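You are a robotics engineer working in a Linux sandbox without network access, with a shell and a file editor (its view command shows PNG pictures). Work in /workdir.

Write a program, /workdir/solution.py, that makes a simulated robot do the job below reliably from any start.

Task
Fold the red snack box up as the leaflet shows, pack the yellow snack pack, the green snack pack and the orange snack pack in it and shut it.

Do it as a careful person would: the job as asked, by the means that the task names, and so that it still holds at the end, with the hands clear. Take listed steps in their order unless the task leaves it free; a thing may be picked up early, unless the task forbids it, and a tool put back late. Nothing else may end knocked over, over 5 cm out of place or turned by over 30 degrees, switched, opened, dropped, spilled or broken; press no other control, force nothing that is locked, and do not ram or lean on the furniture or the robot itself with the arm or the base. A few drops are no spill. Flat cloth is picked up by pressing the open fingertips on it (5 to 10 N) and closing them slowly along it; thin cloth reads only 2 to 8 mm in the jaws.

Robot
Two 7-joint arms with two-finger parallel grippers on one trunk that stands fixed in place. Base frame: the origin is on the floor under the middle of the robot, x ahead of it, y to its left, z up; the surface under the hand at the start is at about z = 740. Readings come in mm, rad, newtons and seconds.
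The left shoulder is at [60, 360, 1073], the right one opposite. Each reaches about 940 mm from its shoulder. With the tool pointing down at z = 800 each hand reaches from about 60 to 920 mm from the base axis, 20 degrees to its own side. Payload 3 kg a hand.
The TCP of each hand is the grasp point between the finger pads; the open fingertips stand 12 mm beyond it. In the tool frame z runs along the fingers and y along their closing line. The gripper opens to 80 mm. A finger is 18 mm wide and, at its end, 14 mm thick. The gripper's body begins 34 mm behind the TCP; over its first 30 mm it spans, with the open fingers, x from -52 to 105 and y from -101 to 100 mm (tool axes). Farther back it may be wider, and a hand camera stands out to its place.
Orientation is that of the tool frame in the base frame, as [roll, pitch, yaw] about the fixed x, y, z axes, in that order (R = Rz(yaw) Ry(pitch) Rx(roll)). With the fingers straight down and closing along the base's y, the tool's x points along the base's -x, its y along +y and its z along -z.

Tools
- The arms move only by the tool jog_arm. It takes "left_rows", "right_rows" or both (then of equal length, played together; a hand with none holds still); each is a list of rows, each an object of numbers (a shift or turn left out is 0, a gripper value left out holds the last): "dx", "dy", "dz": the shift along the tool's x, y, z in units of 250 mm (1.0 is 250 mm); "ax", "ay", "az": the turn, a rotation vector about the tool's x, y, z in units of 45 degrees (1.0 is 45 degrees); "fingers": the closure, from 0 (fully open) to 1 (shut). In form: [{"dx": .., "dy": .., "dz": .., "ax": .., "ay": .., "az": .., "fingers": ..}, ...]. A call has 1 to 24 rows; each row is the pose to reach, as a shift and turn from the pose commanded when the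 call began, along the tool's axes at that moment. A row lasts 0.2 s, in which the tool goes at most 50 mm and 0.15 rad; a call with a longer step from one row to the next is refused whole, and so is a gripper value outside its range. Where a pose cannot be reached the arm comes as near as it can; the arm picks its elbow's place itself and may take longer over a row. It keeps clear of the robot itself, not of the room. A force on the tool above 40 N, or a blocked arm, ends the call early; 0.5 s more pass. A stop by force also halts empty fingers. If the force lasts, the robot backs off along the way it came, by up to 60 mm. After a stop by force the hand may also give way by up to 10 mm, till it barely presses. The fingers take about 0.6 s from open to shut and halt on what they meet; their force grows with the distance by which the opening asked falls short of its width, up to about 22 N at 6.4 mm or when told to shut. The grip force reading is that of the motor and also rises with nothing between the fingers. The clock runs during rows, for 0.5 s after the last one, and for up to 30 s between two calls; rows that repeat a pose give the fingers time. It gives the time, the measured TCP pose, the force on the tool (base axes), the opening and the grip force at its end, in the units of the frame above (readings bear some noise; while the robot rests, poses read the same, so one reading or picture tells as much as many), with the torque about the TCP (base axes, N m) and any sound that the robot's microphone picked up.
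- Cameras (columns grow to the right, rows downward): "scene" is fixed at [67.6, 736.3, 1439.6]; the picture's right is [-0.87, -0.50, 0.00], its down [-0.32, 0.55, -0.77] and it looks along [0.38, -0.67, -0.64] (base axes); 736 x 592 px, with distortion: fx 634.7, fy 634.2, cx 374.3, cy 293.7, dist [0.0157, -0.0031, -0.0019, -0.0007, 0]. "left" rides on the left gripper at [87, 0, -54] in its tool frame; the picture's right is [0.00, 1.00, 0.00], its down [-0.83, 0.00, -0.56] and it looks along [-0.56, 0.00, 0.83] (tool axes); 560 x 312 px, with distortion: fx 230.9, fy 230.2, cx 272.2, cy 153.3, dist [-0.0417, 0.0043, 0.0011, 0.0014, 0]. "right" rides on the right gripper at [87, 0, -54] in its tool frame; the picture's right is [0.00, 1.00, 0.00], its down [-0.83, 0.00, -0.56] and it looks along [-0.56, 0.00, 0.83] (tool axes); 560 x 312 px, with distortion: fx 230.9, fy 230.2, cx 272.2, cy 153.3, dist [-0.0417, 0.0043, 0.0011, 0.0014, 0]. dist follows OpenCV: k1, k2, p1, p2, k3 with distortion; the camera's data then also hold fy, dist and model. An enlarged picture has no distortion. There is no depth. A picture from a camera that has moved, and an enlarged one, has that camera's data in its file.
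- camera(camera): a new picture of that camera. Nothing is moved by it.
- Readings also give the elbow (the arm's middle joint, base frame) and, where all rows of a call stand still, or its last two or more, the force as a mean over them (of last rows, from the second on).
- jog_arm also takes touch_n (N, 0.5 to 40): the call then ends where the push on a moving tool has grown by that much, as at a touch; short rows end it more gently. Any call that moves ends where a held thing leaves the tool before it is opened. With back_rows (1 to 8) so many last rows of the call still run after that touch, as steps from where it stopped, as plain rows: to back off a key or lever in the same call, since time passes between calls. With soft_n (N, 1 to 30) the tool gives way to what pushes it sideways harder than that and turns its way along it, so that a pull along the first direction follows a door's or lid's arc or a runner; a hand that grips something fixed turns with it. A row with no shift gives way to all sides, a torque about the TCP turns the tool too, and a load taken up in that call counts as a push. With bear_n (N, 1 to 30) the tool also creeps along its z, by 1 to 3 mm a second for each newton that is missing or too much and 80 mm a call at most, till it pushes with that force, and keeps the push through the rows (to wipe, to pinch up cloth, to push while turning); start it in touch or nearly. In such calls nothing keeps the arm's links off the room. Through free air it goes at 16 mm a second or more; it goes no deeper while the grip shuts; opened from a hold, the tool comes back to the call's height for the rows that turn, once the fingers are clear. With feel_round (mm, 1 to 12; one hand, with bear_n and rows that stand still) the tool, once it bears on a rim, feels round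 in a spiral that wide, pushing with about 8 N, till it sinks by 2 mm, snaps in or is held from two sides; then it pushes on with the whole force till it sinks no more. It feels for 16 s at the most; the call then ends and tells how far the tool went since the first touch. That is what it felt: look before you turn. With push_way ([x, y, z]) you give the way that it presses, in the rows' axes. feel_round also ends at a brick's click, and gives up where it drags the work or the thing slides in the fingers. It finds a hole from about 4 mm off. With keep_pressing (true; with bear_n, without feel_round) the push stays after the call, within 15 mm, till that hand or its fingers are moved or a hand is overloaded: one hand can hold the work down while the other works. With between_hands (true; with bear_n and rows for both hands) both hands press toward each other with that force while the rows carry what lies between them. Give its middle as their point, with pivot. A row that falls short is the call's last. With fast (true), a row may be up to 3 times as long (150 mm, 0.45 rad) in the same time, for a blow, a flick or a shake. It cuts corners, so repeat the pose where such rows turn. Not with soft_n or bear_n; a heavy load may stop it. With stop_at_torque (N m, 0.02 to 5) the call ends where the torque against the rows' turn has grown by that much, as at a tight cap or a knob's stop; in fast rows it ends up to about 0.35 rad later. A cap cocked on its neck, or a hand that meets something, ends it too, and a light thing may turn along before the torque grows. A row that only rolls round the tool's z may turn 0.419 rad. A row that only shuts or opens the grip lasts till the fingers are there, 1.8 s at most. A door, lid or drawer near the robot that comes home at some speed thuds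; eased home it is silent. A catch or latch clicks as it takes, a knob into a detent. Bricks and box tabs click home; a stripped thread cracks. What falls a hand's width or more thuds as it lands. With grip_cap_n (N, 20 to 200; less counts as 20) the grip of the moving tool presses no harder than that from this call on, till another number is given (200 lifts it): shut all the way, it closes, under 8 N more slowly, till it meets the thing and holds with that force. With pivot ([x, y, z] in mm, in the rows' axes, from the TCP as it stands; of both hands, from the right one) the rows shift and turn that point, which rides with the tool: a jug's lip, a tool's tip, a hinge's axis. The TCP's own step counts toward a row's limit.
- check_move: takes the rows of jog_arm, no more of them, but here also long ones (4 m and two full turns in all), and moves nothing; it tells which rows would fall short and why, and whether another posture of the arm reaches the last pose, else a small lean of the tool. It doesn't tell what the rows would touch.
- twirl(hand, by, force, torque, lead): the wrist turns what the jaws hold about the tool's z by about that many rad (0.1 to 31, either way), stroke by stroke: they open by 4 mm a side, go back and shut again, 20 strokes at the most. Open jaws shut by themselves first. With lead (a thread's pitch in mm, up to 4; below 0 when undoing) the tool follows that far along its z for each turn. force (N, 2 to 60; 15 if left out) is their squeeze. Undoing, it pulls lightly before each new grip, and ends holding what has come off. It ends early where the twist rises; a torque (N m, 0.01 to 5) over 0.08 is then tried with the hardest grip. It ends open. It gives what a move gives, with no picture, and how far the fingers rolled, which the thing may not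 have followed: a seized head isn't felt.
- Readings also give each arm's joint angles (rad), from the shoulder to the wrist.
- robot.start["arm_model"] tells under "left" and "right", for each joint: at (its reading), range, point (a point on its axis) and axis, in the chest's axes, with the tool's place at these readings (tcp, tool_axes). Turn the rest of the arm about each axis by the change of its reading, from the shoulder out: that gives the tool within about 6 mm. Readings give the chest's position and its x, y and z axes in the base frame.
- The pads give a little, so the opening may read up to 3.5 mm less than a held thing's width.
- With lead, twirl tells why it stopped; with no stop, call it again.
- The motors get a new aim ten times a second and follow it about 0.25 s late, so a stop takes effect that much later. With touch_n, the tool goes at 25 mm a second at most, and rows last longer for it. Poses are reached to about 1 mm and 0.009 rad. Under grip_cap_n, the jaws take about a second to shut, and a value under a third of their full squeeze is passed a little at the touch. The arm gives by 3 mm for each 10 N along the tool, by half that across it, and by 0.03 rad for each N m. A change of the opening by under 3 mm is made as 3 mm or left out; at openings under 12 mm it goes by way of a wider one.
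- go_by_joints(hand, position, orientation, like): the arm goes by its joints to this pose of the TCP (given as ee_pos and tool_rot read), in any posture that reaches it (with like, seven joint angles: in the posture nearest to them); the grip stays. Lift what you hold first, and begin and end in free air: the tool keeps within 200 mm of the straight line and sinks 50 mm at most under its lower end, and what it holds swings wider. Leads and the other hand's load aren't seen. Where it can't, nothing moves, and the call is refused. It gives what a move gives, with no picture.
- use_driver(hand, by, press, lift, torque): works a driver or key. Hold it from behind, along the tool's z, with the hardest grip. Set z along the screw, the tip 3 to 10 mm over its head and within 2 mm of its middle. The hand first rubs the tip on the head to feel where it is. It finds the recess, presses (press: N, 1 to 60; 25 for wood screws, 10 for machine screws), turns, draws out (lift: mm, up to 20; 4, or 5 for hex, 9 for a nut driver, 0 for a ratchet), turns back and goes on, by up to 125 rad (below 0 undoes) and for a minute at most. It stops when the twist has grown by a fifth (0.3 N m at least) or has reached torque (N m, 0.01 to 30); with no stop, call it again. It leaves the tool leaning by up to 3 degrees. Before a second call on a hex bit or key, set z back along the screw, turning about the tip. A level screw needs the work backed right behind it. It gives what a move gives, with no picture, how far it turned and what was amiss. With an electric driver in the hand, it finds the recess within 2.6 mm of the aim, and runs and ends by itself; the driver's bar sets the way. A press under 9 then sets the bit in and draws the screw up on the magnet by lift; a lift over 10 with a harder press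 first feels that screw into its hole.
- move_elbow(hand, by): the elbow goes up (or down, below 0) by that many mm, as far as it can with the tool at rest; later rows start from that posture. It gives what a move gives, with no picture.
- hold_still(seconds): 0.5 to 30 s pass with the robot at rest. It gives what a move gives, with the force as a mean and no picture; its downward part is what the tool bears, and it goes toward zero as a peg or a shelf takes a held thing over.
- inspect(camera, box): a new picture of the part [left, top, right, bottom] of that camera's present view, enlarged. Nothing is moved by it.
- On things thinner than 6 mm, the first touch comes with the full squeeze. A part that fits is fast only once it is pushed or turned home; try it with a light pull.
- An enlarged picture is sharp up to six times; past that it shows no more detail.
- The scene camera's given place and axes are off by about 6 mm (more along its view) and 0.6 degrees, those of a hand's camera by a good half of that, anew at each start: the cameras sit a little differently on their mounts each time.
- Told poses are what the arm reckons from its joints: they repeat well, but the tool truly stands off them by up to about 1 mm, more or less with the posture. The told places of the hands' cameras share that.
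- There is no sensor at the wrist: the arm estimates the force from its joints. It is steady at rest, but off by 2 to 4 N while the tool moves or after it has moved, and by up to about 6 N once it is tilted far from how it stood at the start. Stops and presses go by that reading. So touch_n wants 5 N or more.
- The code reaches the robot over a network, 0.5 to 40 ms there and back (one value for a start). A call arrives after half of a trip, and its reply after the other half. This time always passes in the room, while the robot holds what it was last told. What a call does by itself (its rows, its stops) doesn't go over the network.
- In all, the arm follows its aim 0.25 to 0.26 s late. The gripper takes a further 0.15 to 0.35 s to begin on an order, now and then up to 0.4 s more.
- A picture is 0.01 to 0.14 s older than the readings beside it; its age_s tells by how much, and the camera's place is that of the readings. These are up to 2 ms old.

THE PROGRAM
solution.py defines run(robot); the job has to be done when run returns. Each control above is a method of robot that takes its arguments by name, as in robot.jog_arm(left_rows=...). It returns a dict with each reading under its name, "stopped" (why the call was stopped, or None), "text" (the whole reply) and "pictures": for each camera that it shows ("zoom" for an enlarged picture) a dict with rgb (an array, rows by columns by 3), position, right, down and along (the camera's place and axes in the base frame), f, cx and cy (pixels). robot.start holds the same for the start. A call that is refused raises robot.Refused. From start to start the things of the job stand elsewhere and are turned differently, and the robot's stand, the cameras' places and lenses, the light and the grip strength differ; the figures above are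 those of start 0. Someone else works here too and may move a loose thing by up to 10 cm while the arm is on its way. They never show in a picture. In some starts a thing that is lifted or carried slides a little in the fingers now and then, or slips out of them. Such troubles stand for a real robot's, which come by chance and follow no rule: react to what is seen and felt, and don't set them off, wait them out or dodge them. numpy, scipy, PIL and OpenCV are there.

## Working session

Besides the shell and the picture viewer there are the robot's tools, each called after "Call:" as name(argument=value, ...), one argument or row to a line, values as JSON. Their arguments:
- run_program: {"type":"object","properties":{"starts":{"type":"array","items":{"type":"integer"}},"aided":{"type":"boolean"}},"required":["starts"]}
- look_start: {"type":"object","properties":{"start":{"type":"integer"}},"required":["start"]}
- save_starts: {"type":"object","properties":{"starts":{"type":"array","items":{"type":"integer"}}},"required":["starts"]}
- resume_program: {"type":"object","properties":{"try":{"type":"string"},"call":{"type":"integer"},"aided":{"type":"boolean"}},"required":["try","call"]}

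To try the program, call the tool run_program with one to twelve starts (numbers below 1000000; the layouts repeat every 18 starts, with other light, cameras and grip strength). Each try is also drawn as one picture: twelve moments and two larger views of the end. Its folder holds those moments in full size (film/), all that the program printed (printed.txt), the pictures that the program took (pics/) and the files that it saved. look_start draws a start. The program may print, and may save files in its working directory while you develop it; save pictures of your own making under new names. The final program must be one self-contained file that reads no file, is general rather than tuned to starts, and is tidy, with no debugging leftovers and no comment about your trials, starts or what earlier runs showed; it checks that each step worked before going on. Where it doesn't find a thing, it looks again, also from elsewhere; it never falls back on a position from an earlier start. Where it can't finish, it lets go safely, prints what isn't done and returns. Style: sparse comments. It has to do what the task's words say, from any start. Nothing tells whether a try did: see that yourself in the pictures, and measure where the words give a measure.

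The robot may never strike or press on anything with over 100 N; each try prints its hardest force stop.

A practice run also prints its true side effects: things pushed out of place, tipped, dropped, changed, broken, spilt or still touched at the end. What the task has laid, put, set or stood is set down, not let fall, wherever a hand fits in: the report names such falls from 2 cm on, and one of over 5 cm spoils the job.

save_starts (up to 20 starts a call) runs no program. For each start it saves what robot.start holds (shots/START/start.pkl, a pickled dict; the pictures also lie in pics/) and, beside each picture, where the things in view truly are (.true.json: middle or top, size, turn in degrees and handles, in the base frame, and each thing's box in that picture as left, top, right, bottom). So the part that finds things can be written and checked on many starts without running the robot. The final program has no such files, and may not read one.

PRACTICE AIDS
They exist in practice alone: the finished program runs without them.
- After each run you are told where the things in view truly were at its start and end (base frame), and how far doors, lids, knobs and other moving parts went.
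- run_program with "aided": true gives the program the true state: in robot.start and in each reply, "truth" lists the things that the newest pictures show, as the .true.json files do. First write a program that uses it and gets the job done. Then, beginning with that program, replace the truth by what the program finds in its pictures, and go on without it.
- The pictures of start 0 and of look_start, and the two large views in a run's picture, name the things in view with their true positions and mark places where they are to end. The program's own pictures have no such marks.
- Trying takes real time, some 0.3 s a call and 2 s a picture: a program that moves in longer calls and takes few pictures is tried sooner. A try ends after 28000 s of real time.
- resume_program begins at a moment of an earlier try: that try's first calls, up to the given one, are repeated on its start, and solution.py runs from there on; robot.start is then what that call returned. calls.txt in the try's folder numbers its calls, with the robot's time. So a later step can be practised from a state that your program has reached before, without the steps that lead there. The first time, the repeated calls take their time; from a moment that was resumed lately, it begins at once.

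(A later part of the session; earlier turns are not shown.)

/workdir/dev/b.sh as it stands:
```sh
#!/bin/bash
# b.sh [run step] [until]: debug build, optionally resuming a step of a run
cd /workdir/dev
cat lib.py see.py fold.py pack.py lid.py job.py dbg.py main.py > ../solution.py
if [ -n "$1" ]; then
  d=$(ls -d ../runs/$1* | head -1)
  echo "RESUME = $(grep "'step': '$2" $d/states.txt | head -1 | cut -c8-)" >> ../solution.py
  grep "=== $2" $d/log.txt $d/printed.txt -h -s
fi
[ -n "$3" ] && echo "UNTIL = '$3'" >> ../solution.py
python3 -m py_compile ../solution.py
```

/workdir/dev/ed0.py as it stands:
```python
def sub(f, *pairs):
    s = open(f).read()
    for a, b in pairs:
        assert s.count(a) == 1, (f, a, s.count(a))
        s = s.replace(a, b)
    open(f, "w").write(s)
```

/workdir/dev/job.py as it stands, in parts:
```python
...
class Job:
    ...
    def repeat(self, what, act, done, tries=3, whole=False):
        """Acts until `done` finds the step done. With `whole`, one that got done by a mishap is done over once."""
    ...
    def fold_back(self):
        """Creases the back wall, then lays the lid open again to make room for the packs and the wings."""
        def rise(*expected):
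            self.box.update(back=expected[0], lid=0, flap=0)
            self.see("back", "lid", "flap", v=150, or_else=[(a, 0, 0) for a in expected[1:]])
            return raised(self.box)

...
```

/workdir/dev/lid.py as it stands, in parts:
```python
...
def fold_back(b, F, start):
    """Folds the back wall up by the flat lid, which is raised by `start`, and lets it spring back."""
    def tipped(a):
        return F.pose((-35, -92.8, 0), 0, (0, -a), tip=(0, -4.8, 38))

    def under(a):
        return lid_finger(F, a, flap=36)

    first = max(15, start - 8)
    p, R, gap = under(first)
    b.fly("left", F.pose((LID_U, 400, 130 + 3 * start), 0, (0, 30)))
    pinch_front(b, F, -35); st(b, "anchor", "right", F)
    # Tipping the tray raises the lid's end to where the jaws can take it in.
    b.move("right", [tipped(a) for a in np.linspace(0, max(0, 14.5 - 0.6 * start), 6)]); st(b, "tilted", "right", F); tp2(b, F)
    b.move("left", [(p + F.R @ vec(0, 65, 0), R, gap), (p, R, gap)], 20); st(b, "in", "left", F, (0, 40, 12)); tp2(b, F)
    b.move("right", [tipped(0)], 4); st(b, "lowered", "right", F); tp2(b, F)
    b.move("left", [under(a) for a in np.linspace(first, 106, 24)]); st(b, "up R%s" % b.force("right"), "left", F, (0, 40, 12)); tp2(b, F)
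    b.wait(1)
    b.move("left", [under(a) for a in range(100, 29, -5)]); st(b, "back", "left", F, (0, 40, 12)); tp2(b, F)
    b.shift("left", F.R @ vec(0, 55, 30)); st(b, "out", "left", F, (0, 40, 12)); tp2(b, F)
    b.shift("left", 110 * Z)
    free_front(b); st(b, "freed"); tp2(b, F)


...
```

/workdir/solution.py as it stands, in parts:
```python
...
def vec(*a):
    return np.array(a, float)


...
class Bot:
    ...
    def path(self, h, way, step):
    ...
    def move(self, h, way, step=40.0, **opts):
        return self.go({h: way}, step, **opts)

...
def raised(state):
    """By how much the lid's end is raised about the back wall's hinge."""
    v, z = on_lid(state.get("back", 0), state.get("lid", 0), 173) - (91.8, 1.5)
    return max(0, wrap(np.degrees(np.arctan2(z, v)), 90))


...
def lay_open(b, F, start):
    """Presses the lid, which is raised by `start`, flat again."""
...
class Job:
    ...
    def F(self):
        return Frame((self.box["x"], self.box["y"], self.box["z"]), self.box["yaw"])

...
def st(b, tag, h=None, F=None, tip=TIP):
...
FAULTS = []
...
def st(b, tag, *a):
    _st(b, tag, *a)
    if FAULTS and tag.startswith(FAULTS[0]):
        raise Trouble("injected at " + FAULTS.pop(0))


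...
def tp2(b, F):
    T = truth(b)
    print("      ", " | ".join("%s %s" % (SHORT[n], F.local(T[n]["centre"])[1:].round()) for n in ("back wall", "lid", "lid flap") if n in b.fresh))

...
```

```bash
cd /workdir/runs && for s in 0 2 3 5 7 15; do echo "--- $s"; sed -n '/=== fold the back/,/=== pack/p' 083_start$s/log.txt | grep -E "^(tilted|in |up|back|flat|SEE|   !|   el|   HA|FAIL)|FL \[" | cut -c1-130 | awk '/^(tilted|in |up)/{p=1} {if($0 ~ /^      /){if(p)printf "%s\n",$0; p=0} else print}' | paste -sd' ' | sed 's/  */ /g; s/ F\[[^]]*\]//g; s/gap [0-9./]*N//g; s/box [0-9,]* //g' | cut -c1-760; done; grep -B3 -A3 "t=824.5" 083_start0/log.txt | cut -c1-200;  grep -B3 -A3 "t=797.9" 083_start3/log.txt | cut -c1-200; grep -B2 -A2 "t=137.3" 083_start2/log.txt | cut -c1-200; grep -B4 -A3 "t=53.5" 083_start15/log.txt | cut -c1-200
```

```text
--- 0
SEE#26 l share 0.98 at 391.9 50.9 0.4 err -0.1 -0.1 0.4 tilted t=466 [-36.7 -94.2 26.6]  y1 t14 FL [326. 91.] in t=469 [ 43.7 331. 51.9]  y1 t14 LID=-1 bw~29 LID [221. 71.] | FL [325. 90.] up R[-2.2 1.9 -0.9] t=475 [ 42.7 42.4 225.2]  y1 t0 LID=16 bw~91 LID [ 68. 135.] | FL [ 37. 237.] back t=480 [ 43.2 306.3 114.9]  y1 t0 LID=2 bw~35 SEE#27 l share 0.98 at 390.8 53.6 0.8 err -0.2 1.6 -0.2 BW=35(34) LID=1(2) FL=0(1) flat R[-1.9 1.3 -0.1] t=508 [ 42.1 277.9 5.5]  y1 t0 LID=-1 bw~1 SEE#28 l share 0.99 at 390.0 55.5 1.4 err -0.0 0.5 0.4 BW=3(2) LID=-2(-1) FL=2(1)
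--- 2
SEE#19 l share 0.98 at 420.0 150.0 -0.2 err -0.0 -0.0 -0.2 tilted t=451 [-34.2 -93.5 26.7]  y0 t14 IW=94 FL [325. 91.] in t=453 [ 42.5 330.7 50.7]  y0 t14 bw~29 LID [220. 71.] | FL [325. 90.] up R[-0.4 -1.3 2.1] t=460 [ 42. 42.5 224.4]  y-1 t0 LID=16 bw~91 LID [ 67. 134.] | FL [ 37. 236.] back t=465 [ 43.3 306.1 114.2]  y0 t0 LID=2 bw~34 SEE#20 l share 0.97 at 421.2 151.4 -0.5 err -0.8 0.4 -0.5 BW=35(34) LID=2(1) FL=2(1) flat R[-1.1 -0.9 2.3] t=490 [ 43.3 277.7 6.4]  y0 t0 LID=-1 bw~2 SEE#21 l share 0.98 at 421.5 150.8 -0.4 err -0.5 -0.2 -0.4 BW=4(2) LID=-3(-1) FL=1(1)
--- 3
SEE#20 l share 0.99 at 384.4 150.3 0.0 err -0.6 -0.7 0.0 tilted t=458 [-36.4 -95.1 25.9]  y0 t14 FL [324. 89.] in t=460 [ 43.1 330.1 52. ]  y0 t14 bw~28 LID [220. 69.] | FL [325. 88.] up R[-0.9 0.1 -0.1] t=466 [ 42.7 43.4 227.1]  y0 t0 LID=14 bw~91 LID [ 68. 135.] | FL [ 39. 238.] back t=471 [ 43.3 306. 114.9]  y0 t0 LID=-0 bw~34 SEE#21 l share 0.98 at 384.1 150.0 0.0 err 0.1 -0.0 0.0 BW=34(33) LID=-0(-1) FL=3(1) flat R[-0.6 -0.9 0.3] t=497 [ 43.8 278.7 6.4]  y0 t0 LID=-3 bw~4 SEE#22 l share 0.99 at 384.1 150.0 -0.1 err -0.9 0.0 -0.1 BW=4(4) LID=-3(-3) FL=1(1)
--- 5
SEE#21 l share 0.98 at 567.2 113.2 -0.5 err 0.2 1.2 -0.5 tilted t=457 [-34.7 -94.6 26.7]  y0 t14 FL [324. 91.] in t=459 [ 42.5 330.1 51.7]  y0 t14 bw~29 LID [219. 70.] | FL [324. 90.] up R[-0.1 -1.2 2.3] t=466 [ 43.2 43.9 226.9]  y-1 t0 LID=15 bw~91 LID [ 68. 135.] | FL [ 39. 237.] back t=471 [ 42.7 305.7 115. ]  y0 t0 LID=-0 bw~34 SEE#22 l share 0.98 at 568.1 115.1 -0.6 err 0.1 2.1 -0.6 BW=34(34) LID=0(-0) FL=1(1) flat R[-0.2 -1.5 2.9] t=496 [ 42.8 277.5 5.5]  y-1 t0 IW=95 LID=-3 bw~3 SEE#23 l share 0.99 at 568.5 115.5 -0.8 err -0.5 0.5 0.2 BW=4(3) LID=-3(-3) FL=1(1)
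--- 7
SEE#19 l share 0.98 at 391.3 147.2 -0.1 err 0.3 0.2 -0.1 tilted t=441 [-35.4 -95.3 25.2]  y0 t14 FL [324. 87.] in t=443 [ 42.1 330.3 52.3]  y0 t14 bw~28 LID [219. 68.] | FL [324. 87.] up R[-0.1 -1.2 0.8] t=450 [ 42.1 42.9 226.4]  y0 t1 LID=15 bw~91 LID [ 67. 135.] | FL [ 38. 237.] back t=455 [ 42.8 305.3 115.3]  y0 t0 LID=-0 bw~34 SEE#20 l share 0.98 at 391.6 147.4 -0.1 err -0.4 0.4 -0.1 BW=33(34) LID=1(-1) FL=2(1) flat R[-0.3 1.5 1.8] t=480 [ 43.7 277.8 6.1]  y0 t0 LID=-3 bw~4 SEE#21 l share 0.99 at 392.4 146.5 -0.5 err 0.4 -0.5 -0.5 BW=4(4) LID=-2(-3) FL=1(1)
--- 15
SEE#20 l share 0.97 at 391.5 152.8 0.3 err 0.5 0.8 0.3 tilted t=454 [-37.3 -95.1 25. ]  y1 t14 FL [323. 90.] in t=456 [ 43.1 331.2 51.2]  y1 t14 bw~28 LID [219. 69.] | FL [323. 88.] up R[ 0. -0.6 -0.4] t=462 [ 42.9 43. 224.5]  y0 t1 LID=15 bw~91 LID [ 66. 136.] | FL [ 37. 238.] back t=467 [ 42.9 306.2 114.7]  y1 t0 LID=-0 bw~34 SEE#21 l share 0.93 at 391.0 153.9 0.5 err -0.0 0.9 0.5 BW=35(34) LID=-0(-0) FL=0(1) flat R[-1.3 -0.1 0.2] t=493 [ 43.7 278.1 5.7]  y0 t0 LID=-3 bw~3 SEE#22 l share 0.97 at 391.1 154.2 0.5 err 0.1 0.2 0.5 BW=5(4) LID=-5(-3) FL=2(1)
held t=792 [28.9  8.9 11.9] F[ 1.4  3.2 11.8] gap 0.0/14N box 375,-77,753 y1 t0 
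rest t=796 box 376,-77,754 y1 t0 fW=96
SEE#41 l share 1.00 at 376.1 -78.4 0.6 err 0.1 -1.4 -0.4 fW=98(96)
   ! t=824.5 stopped in row 8 (left hand): the force on the tool passed its limit at 40 N  L[1.6 0.9 0.8] R[ 0.4  2.5 -0.3]
in z0=0.1 t=828 [-39.3   9.5   0.2] F[ 4.8 18.7 -1.5] gap 0.0/0N box 377,-78,753 y1 t0 
up t=831 [-22.5   9.4  31.5] F[ 0.3 13.5  8.3] gap 0.0/0N box 377,-79,753 y1 t0 FL=52
out t=832 box 377,-78,753 y1 t0 FL=22
held t=768 [27.9  8.2 11.6] F[4.5 2.4 8.6] gap 0.0/18N box 365,-54,753 y0 t0 
rest t=771 box 365,-54,754 y0 t0 fW=96
SEE#34 l share 0.99 at 364.5 -55.7 0.0 err -0.5 -1.7 0.0 fW=97(96)
   ! t=797.9 stopped in row 8 (left hand): the force on the tool passed its limit at 40 N  L[1.6 1.5 0.9] R[ 0.1 -0.2  1.1]
in z0=0.1 t=801 [-39.3   9.4   0.1] F[ 3.3 20.4 -1.4] gap 0.0/0N box 365,-55,753 y0 t0 
up t=804 [-21.5   9.3  31.5] F[-1.3 15.3 12.5] gap 0.0/0N box 366,-55,753 y0 t0 FL=54
out t=806 box 366,-55,753 y0 t0 FL=23
rest t=103 box 426,233,753 y-3 t0 nS=90 nFE=-36 nBE=-36
SEE#12 l share 0.89 at 425.1 233.0 -3.1 err 0.1 0.0 -0.1 nS=91(90) nFE=-35(-36) nBE=14(-36)
   ! t=137.3 stopped in row 6 (right hand): the force on the tool passed its limit at 40 N  L[ 0.1 -0.4  0.3] R[-0.4  0.1  1.7]
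in z0=-0.3 t=140 [-46.1   8.4   0.9] F[ 8.6 -0.1 -0.6] gap 0.0/23N box 424,236,753 y-3 t0 fS=2
up t=143 [-26.9   8.   36.7] F[7.6 1.4 0.1] gap 0.0/23N box 423,236,753 y-3 t0 fS=51
PACKS#9 y [ 159. -339.] err [2. 0.] -0 | g [  12. -266.] err [-0.  1.] 1 | o [ -85. -325.] err [-0.  1.] 0
goal [392.  213.7 752.3] 0.0
SEE#10 l share 1.00 at 445.6 214.0 0.0 err 0.6 1.0 0.0 
dragged t=53 [395.8 242.8 755.2] F[ 5.9  0.8 18.7] gap 79.9/0N box 399,212,753 y-1 t0 
   ! t=53.5 stopped in row 2 (left hand): the force on the tool passed its limit at 40 N  L[-0.9  0.3 -0.6] R[ 0.1  1.1 -1.7]
draw the blank clear: stopped in row 2 (left hand): the force on the tool passed its limit at 40 N (the readings are from after the stop); the commanded pose is now the measured one
FAIL call 34 t=54 box 398,212,753 y-1 t0 
SEE#11 l share 1.00 at 398.6 212.4 -0.8 err 0.6 0.4 0.2 
```

```bash
cd /workdir/dev && cat > /tmp/e.py <<'EOF'
import sys; sys.path.insert(0, '/workdir/dev')
from ed0 import sub
sub('lid.py', ('14.5 - 0.6 * start', '14.5 - 0.8 * start'),
('''    b.move("left", [(p + F.R @ vec(0, 65, 0), R, gap), (p, R, gap)], 20); st(b, "in", "left", F, (0, 40, 12)); tp2(b, F)
    b.move("right", [tipped(0)], 4); st(b, "lowered", "right", F); tp2(b, F)
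''', '''    try:
        b.move("left", [(p + F.R @ vec(0, 65, 0), R, gap), (p, R, gap)], 20); st(b, "in", "left", F, (0, 40, 12)); tp2(b, F)
    finally:
        b.move("right", [tipped(0)], 4); st(b, "lowered", "right", F); tp2(b, F)
'''))
EOF
python3 /tmp/e.py && ./b.sh 083_start7 'fold the back wall' 'fold the back wall' && cat >> ../solution.py <<'EOF'
FAULTS[:] = ['in', 'up', 'flat']
_lf = lid_finger
LIMIT = [60]
def lid_finger(F, a, off=0.0, flap=0):
    return _lf(F, min(a, 60) if 'up' in FAULTS else a, off, flap)
EOF
grep -n "repeat(\"fold the back" ../solution.py
```

```text
=== fold the back wall call 197 t=408
1263:        self.repeat("fold the back wall", lambda: fold_back(self.b, self.F, raised(self.box)), lambda: rise(35, 15, 0) > 24)
```

Call:
resume_program(
  try="083_start7",
  call=197,
  aided=true,
)

```text
start 7: the program ran to its end; ended at 569 s after 90 calls; force stops 0; side effects: none; picture: runs/084_start7/film.png
truly, at the start (base frame, mm): red snack box middle [445.0, 163.0, 753.0], turned 0.0 degrees; yellow snack pack middle [530.0, -130.0, 762.0], turned -87.0 degrees; red snack box inside top [445.0, 165.0, 755.0], turned 0.0 degrees; green snack pack middle [626.0, -151.0, 758.0], turned -90.0 degrees; orange snack pack middle [452.0, -127.0, 762.0], turned -100.0 degrees; red snack box right side middle [556.0, 163.0, 753.0], turned to 0.0 degrees (shut 90.0, open 0.0); red snack box right back ear middle [556.0, 279.0, 753.0], turned to 0.0 degrees (shut 90.0, open 0.0); order box board middle [445.0, 170.0, 746.0], turned -90.0 degrees; red snack box back wall middle [445.0, 280.0, 753.0], turned to -0.0 degrees (shut 90.0, open 0.0); red snack box inner wall middle [445.0, -8.0, 753.0], turned to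 0.0 degrees (shut 90.0, open 0.0); red snack box right front ear middle [556.0, 46.0, 753.0], turned to -0.0 degrees (shut 90.0, open 0.0); order box leaflet middle [789.0, 134.0, 873.0], turned -96.0 degrees; red snack box front wall middle [445.0, 47.0, 753.0], turned to -0.0 degrees (shut 90.0, open 0.0); red snack box wall top middle [445.0, 19.0, 753.0], turned to 0.0 degrees (shut 90.0, open 0.0); red snack box right lid wing middle [546.0, 394.0, 753.0], turned to 0.0 degrees (shut 90.0, open 0.0); red snack box left side middle [334.0, 163.0, 753.0], turned to 0.0 degrees (shut 90.0, open 0.0)
truly, at the end (base frame, mm): red snack box middle [383.0, 78.0, 753.0], turned -3.0 degrees; yellow snack pack middle [530.0, -130.0, 762.0], turned -87.0 degrees; red snack box inside top [383.0, 80.0, 755.0], turned -3.0 degrees; green snack pack middle [628.0, -151.0, 757.0], turned -90.0 degrees; orange snack pack middle [452.0, -127.0, 762.0], turned -100.0 degrees; red snack box lid flap middle [399.0, 411.0, 767.0], turned to 1.0 degrees (shut 90.0, open 0.0); red snack box lid middle [394.0, 305.0, 762.0], turned to -3.2 degrees (shut 90.0, open 0.0); red snack box right lid wing middle [495.0, 303.0, 762.0], turned to 0.2 degrees (shut 90.0, open 0.0); red snack box left lid wing middle [293.0, 313.0, 762.0], turned to 0.2 degrees (shut 90.0, open 0.0); red snack box back wall middle [389.0, 194.0, 756.0], turned to 5.6 degrees (shut 90.0, open 0.0); red snack box wall top middle [379.0, -10.0, 803.0], turned to 86.3 degrees (shut 90.0, open 0.0); red snack box right back ear middle [446.0, 164.0, 778.0], turned to 89.4 degrees (shut 90.0, open 0.0); red snack box front wall middle [379.0, -14.0, 778.0], turned to 89.4 degrees (shut 90.0, open 0.0); red snack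 box left back ear middle [329.0, 169.0, 777.0], turned to 89.4 degrees (shut 90.0, open 0.0); red snack box inner wall middle [379.0, -7.0, 779.0], turned to 92.8 degrees (shut 90.0, open 0.0); order box board middle [445.0, 170.0, 746.0], turned -90.0 degrees
truly, parts that move: red snack box right side turns from 90 (shut) to 0 (open) degrees: 0 at the start, 0 to 155.1 on the way, 90.3 at the end; red snack box right back ear turns from 90 (shut) to 0 (open) degrees: 0 at the start, -59.9 to 153.5 on the way, 89.4 at the end; red snack box back wall turns from 90 (shut) to 0 (open) degrees: -0 at the start, -0.9 to 90.5 on the way, 5.6 at the end; red snack box inner wall turns from 90 (shut) to 0 (open) degrees: 0 at the start, -0.7 to 102.4 on the way, 92.8 at the end; red snack box right front ear turns from 90 (shut) to 0 (open) degrees: -0 at the start, -52.5 to 153.3 on the way, 89.6 at the end; red snack box front wall turns from 90 (shut) to 0 (open) degrees: -0 at the start, -1.4 to 90.5 on the way, 89.4 at the end; red snack box wall top turns from 90 (shut) to 0 (open) degrees: 0 at the start, -0.1 to 98.1 on the way, 86.3 at the end; red snack box right lid wing turns from 90 (shut) to 0 (open) degrees: 0 at the start, 0 to 0.2 on the way, 0.2 at the end
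fold the back wall: injected at in
FAIL call 20 t=445 box 392,147,755 y0 t1  bw~9
fold the back wall: injected at up
FAIL call 38 t=479 box 393,148,756 y-1 t2  bw~48
lay the lid open: injected at flat
FAIL call 73 t=550 box 383,78,754 y-3 t0 
end t=569 box 383,78,753 y-3 t0 nBE=89 fBE=89 FW=89 WT=86 IW=93 BW=6 LID=-3 nW=0 fW=0 FL=1
```

```bash
cd /workdir/runs/084_start7 && cat log.txt | sed 's/  */ /g; s/gap [0-9./]*N//g' | cut -c1-150
```

```text
=== fold the back wall call 0 t=408
PACKS#0 y [ 136. -292.] err [ 4. -0.] -0 | g [ 228. -312.] err [-2. -0.] 0 | o [ 55. -290.] err [1. 1.] 0
pinched 9.6 t=419 [ 0.6 -89.3 26.3] F[ 0.7 -1.5 2. ]  box 402,163,754 y-1 t0 nS=91 fS=90 nFE=90 fFE=90 nBE=89 fBE=89 FW=90 WT=88 IW=92
drawn t=424 box 392,147,753 y0 t0 
SEE#1 l share 0.99 at 391.9 146.9 -0.1 err -0.1 -0.1 -0.1 
anchor t=440 [-34.7 -87.5 26.7] F[-1.5 -1.8 0.2]  box 392,148,754 y0 t0 
tilted t=442 [-34.6 -94.4 27.1] F[0.8 0.3 1.3]  box 392,145,776 y0 t14 
 FL [324. 91.]
in t=444 [ 43.5 329.5 51.1] F[-0.2 1.4 -0.5]  box 392,145,776 y0 t14 bw~29
lowered t=445 [-34.7 -88.1 26.8] F[ 0.9 -0.4 1.5]  box 392,147,755 y0 t1 LID=6 bw~9
 LID [224. 31.] | FL [327. 58.]
fold the back wall: injected at in
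FAIL call 20 t=445 box 392,147,755 y0 t1 bw~9
SEE#2 l share 0.98 at 391.6 147.4 -0.4 err -0.4 -0.6 -0.4 BW=-0(-1) LID=0(0) FL=1(1)
anchor t=468 [-33.7 -87.8 26.2] F[ 0.1 -1.5 2.5]  box 392,148,754 y0 t0 
tilted t=470 [-33.8 -94.2 26.9] F[-0.1 0.6 1.5]  box 392,145,776 y0 t14 LID=-1 bw~29
 LID [220. 71.] | FL [325. 91.]
in t=472 [ 43. 330.3 51.3] F[-1.8 -0.2 -0.6]  box 392,145,776 y0 t14 bw~29
 LID [220. 71.] | FL [325. 90.]
lowered t=473 [-33.3 -88. 26.8] F[ 0.1 -0.6 0.1]  box 392,148,754 y-1 t1 LID=7 bw~9
 LID [225. 31.] | FL [328. 58.]
up R[-0.5 -1.2 1. ] t=479 [ 43.1 220.2 205.6] F[-0.4 -0.7 -1.8]  box 393,148,756 y-1 t2 LID=13 bw~48
fold the back wall: injected at up
FAIL call 38 t=479 box 393,148,756 y-1 t2 bw~48
SEE#3 l share 0.16 at 376.0 121.9 -3.1 err -7.0 40.9 -0.1 BW=52(26) LID=-12(3) FL=-6(1)
SEE#4 l share 0.81 at 381.7 77.9 -2.4 err -0.3 -0.1 -0.4 BW=5(13) LID=1(-2) FL=1(1)
SEE#5 l share 0.98 at 381.6 77.6 -2.4 err -0.4 -0.4 -0.4 BW=14(14) LID=-1(-1) FL=1(1)
anchor t=509 [-34.1 -88.9 25.3] F[0.3 0.4 1.9]  box 383,77,754 y-3 t0 BW=14 LID=-1
tilted t=510 [-33.9 -90. 25.6] F[1. 1.1 2.1]  box 383,77,759 y-3 t3 
 BW [115. 17.] | LID [221. 48.] | FL [324. 77.]
in t=513 [ 43.7 331.1 51.8] F[-0.7 -0.8 -1.2]  box 383,77,758 y-3 t3 bw~21
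 LID [221. 47.] | FL [324. 76.]
lowered t=514 [-34.1 -88. 25.3] F[ 0.1 -0.2 1.9]  box 383,77,754 y-3 t0 bw~15
 LID [223. 33.] | FL [327. 58.]
up R[-0.2 -2.8 1.8] t=520 [ 44.4 43.7 225.9] F[0.8 1. 1.6]  box 383,77,754 y-3 t0 BW=90 LID=15
 BW [91. 26.] | LID [ 68. 134.] | FL [ 39. 236.]
back t=525 [ 43.9 307.7 114.2] F[ 0.5 -0.2 -0.6]  box 383,78,754 y-3 t0 LID=-0 bw~35
 LID [204. 77.] | FL [291. 138.]
out t=526 [ 43.9 363. 144.3] F[ 0.5 -0.6 -0.4]  box 383,78,754 y-3 t0 BW=35
 BW [112. 15.] | LID [204. 77.] | FL [292. 137.]
freed t=530 box 383,78,753 y-3 t0 WT=86
 BW [112. 14.] | LID [204. 76.] | FL [293. 136.]
SEE#6 l share 0.95 at 382.9 78.0 -2.9 err -0.1 0.0 0.1 BW=34(34) LID=2(-1) FL=2(1)
flat R[ 0.2 -1.9 0.4] t=550 [ 42.8 277.5 5.9] F[-2.5 -0.2 -1.1]  box 383,78,754 y-3 t0 BW=3 LID=-3
lay the lid open: injected at flat
FAIL call 73 t=550 box 383,78,754 y-3 t0 
SEE#7 l share 0.99 at 383.4 77.5 -2.7 err 0.4 -0.5 0.3 BW=5(6) LID=-2(-3) FL=1(1)
end t=569 box 383,78,753 y-3 t0 nBE=89 fBE=89 FW=89 WT=86 IW=93 BW=6 LID=-3 nW=0 fW=0 FL=1
```

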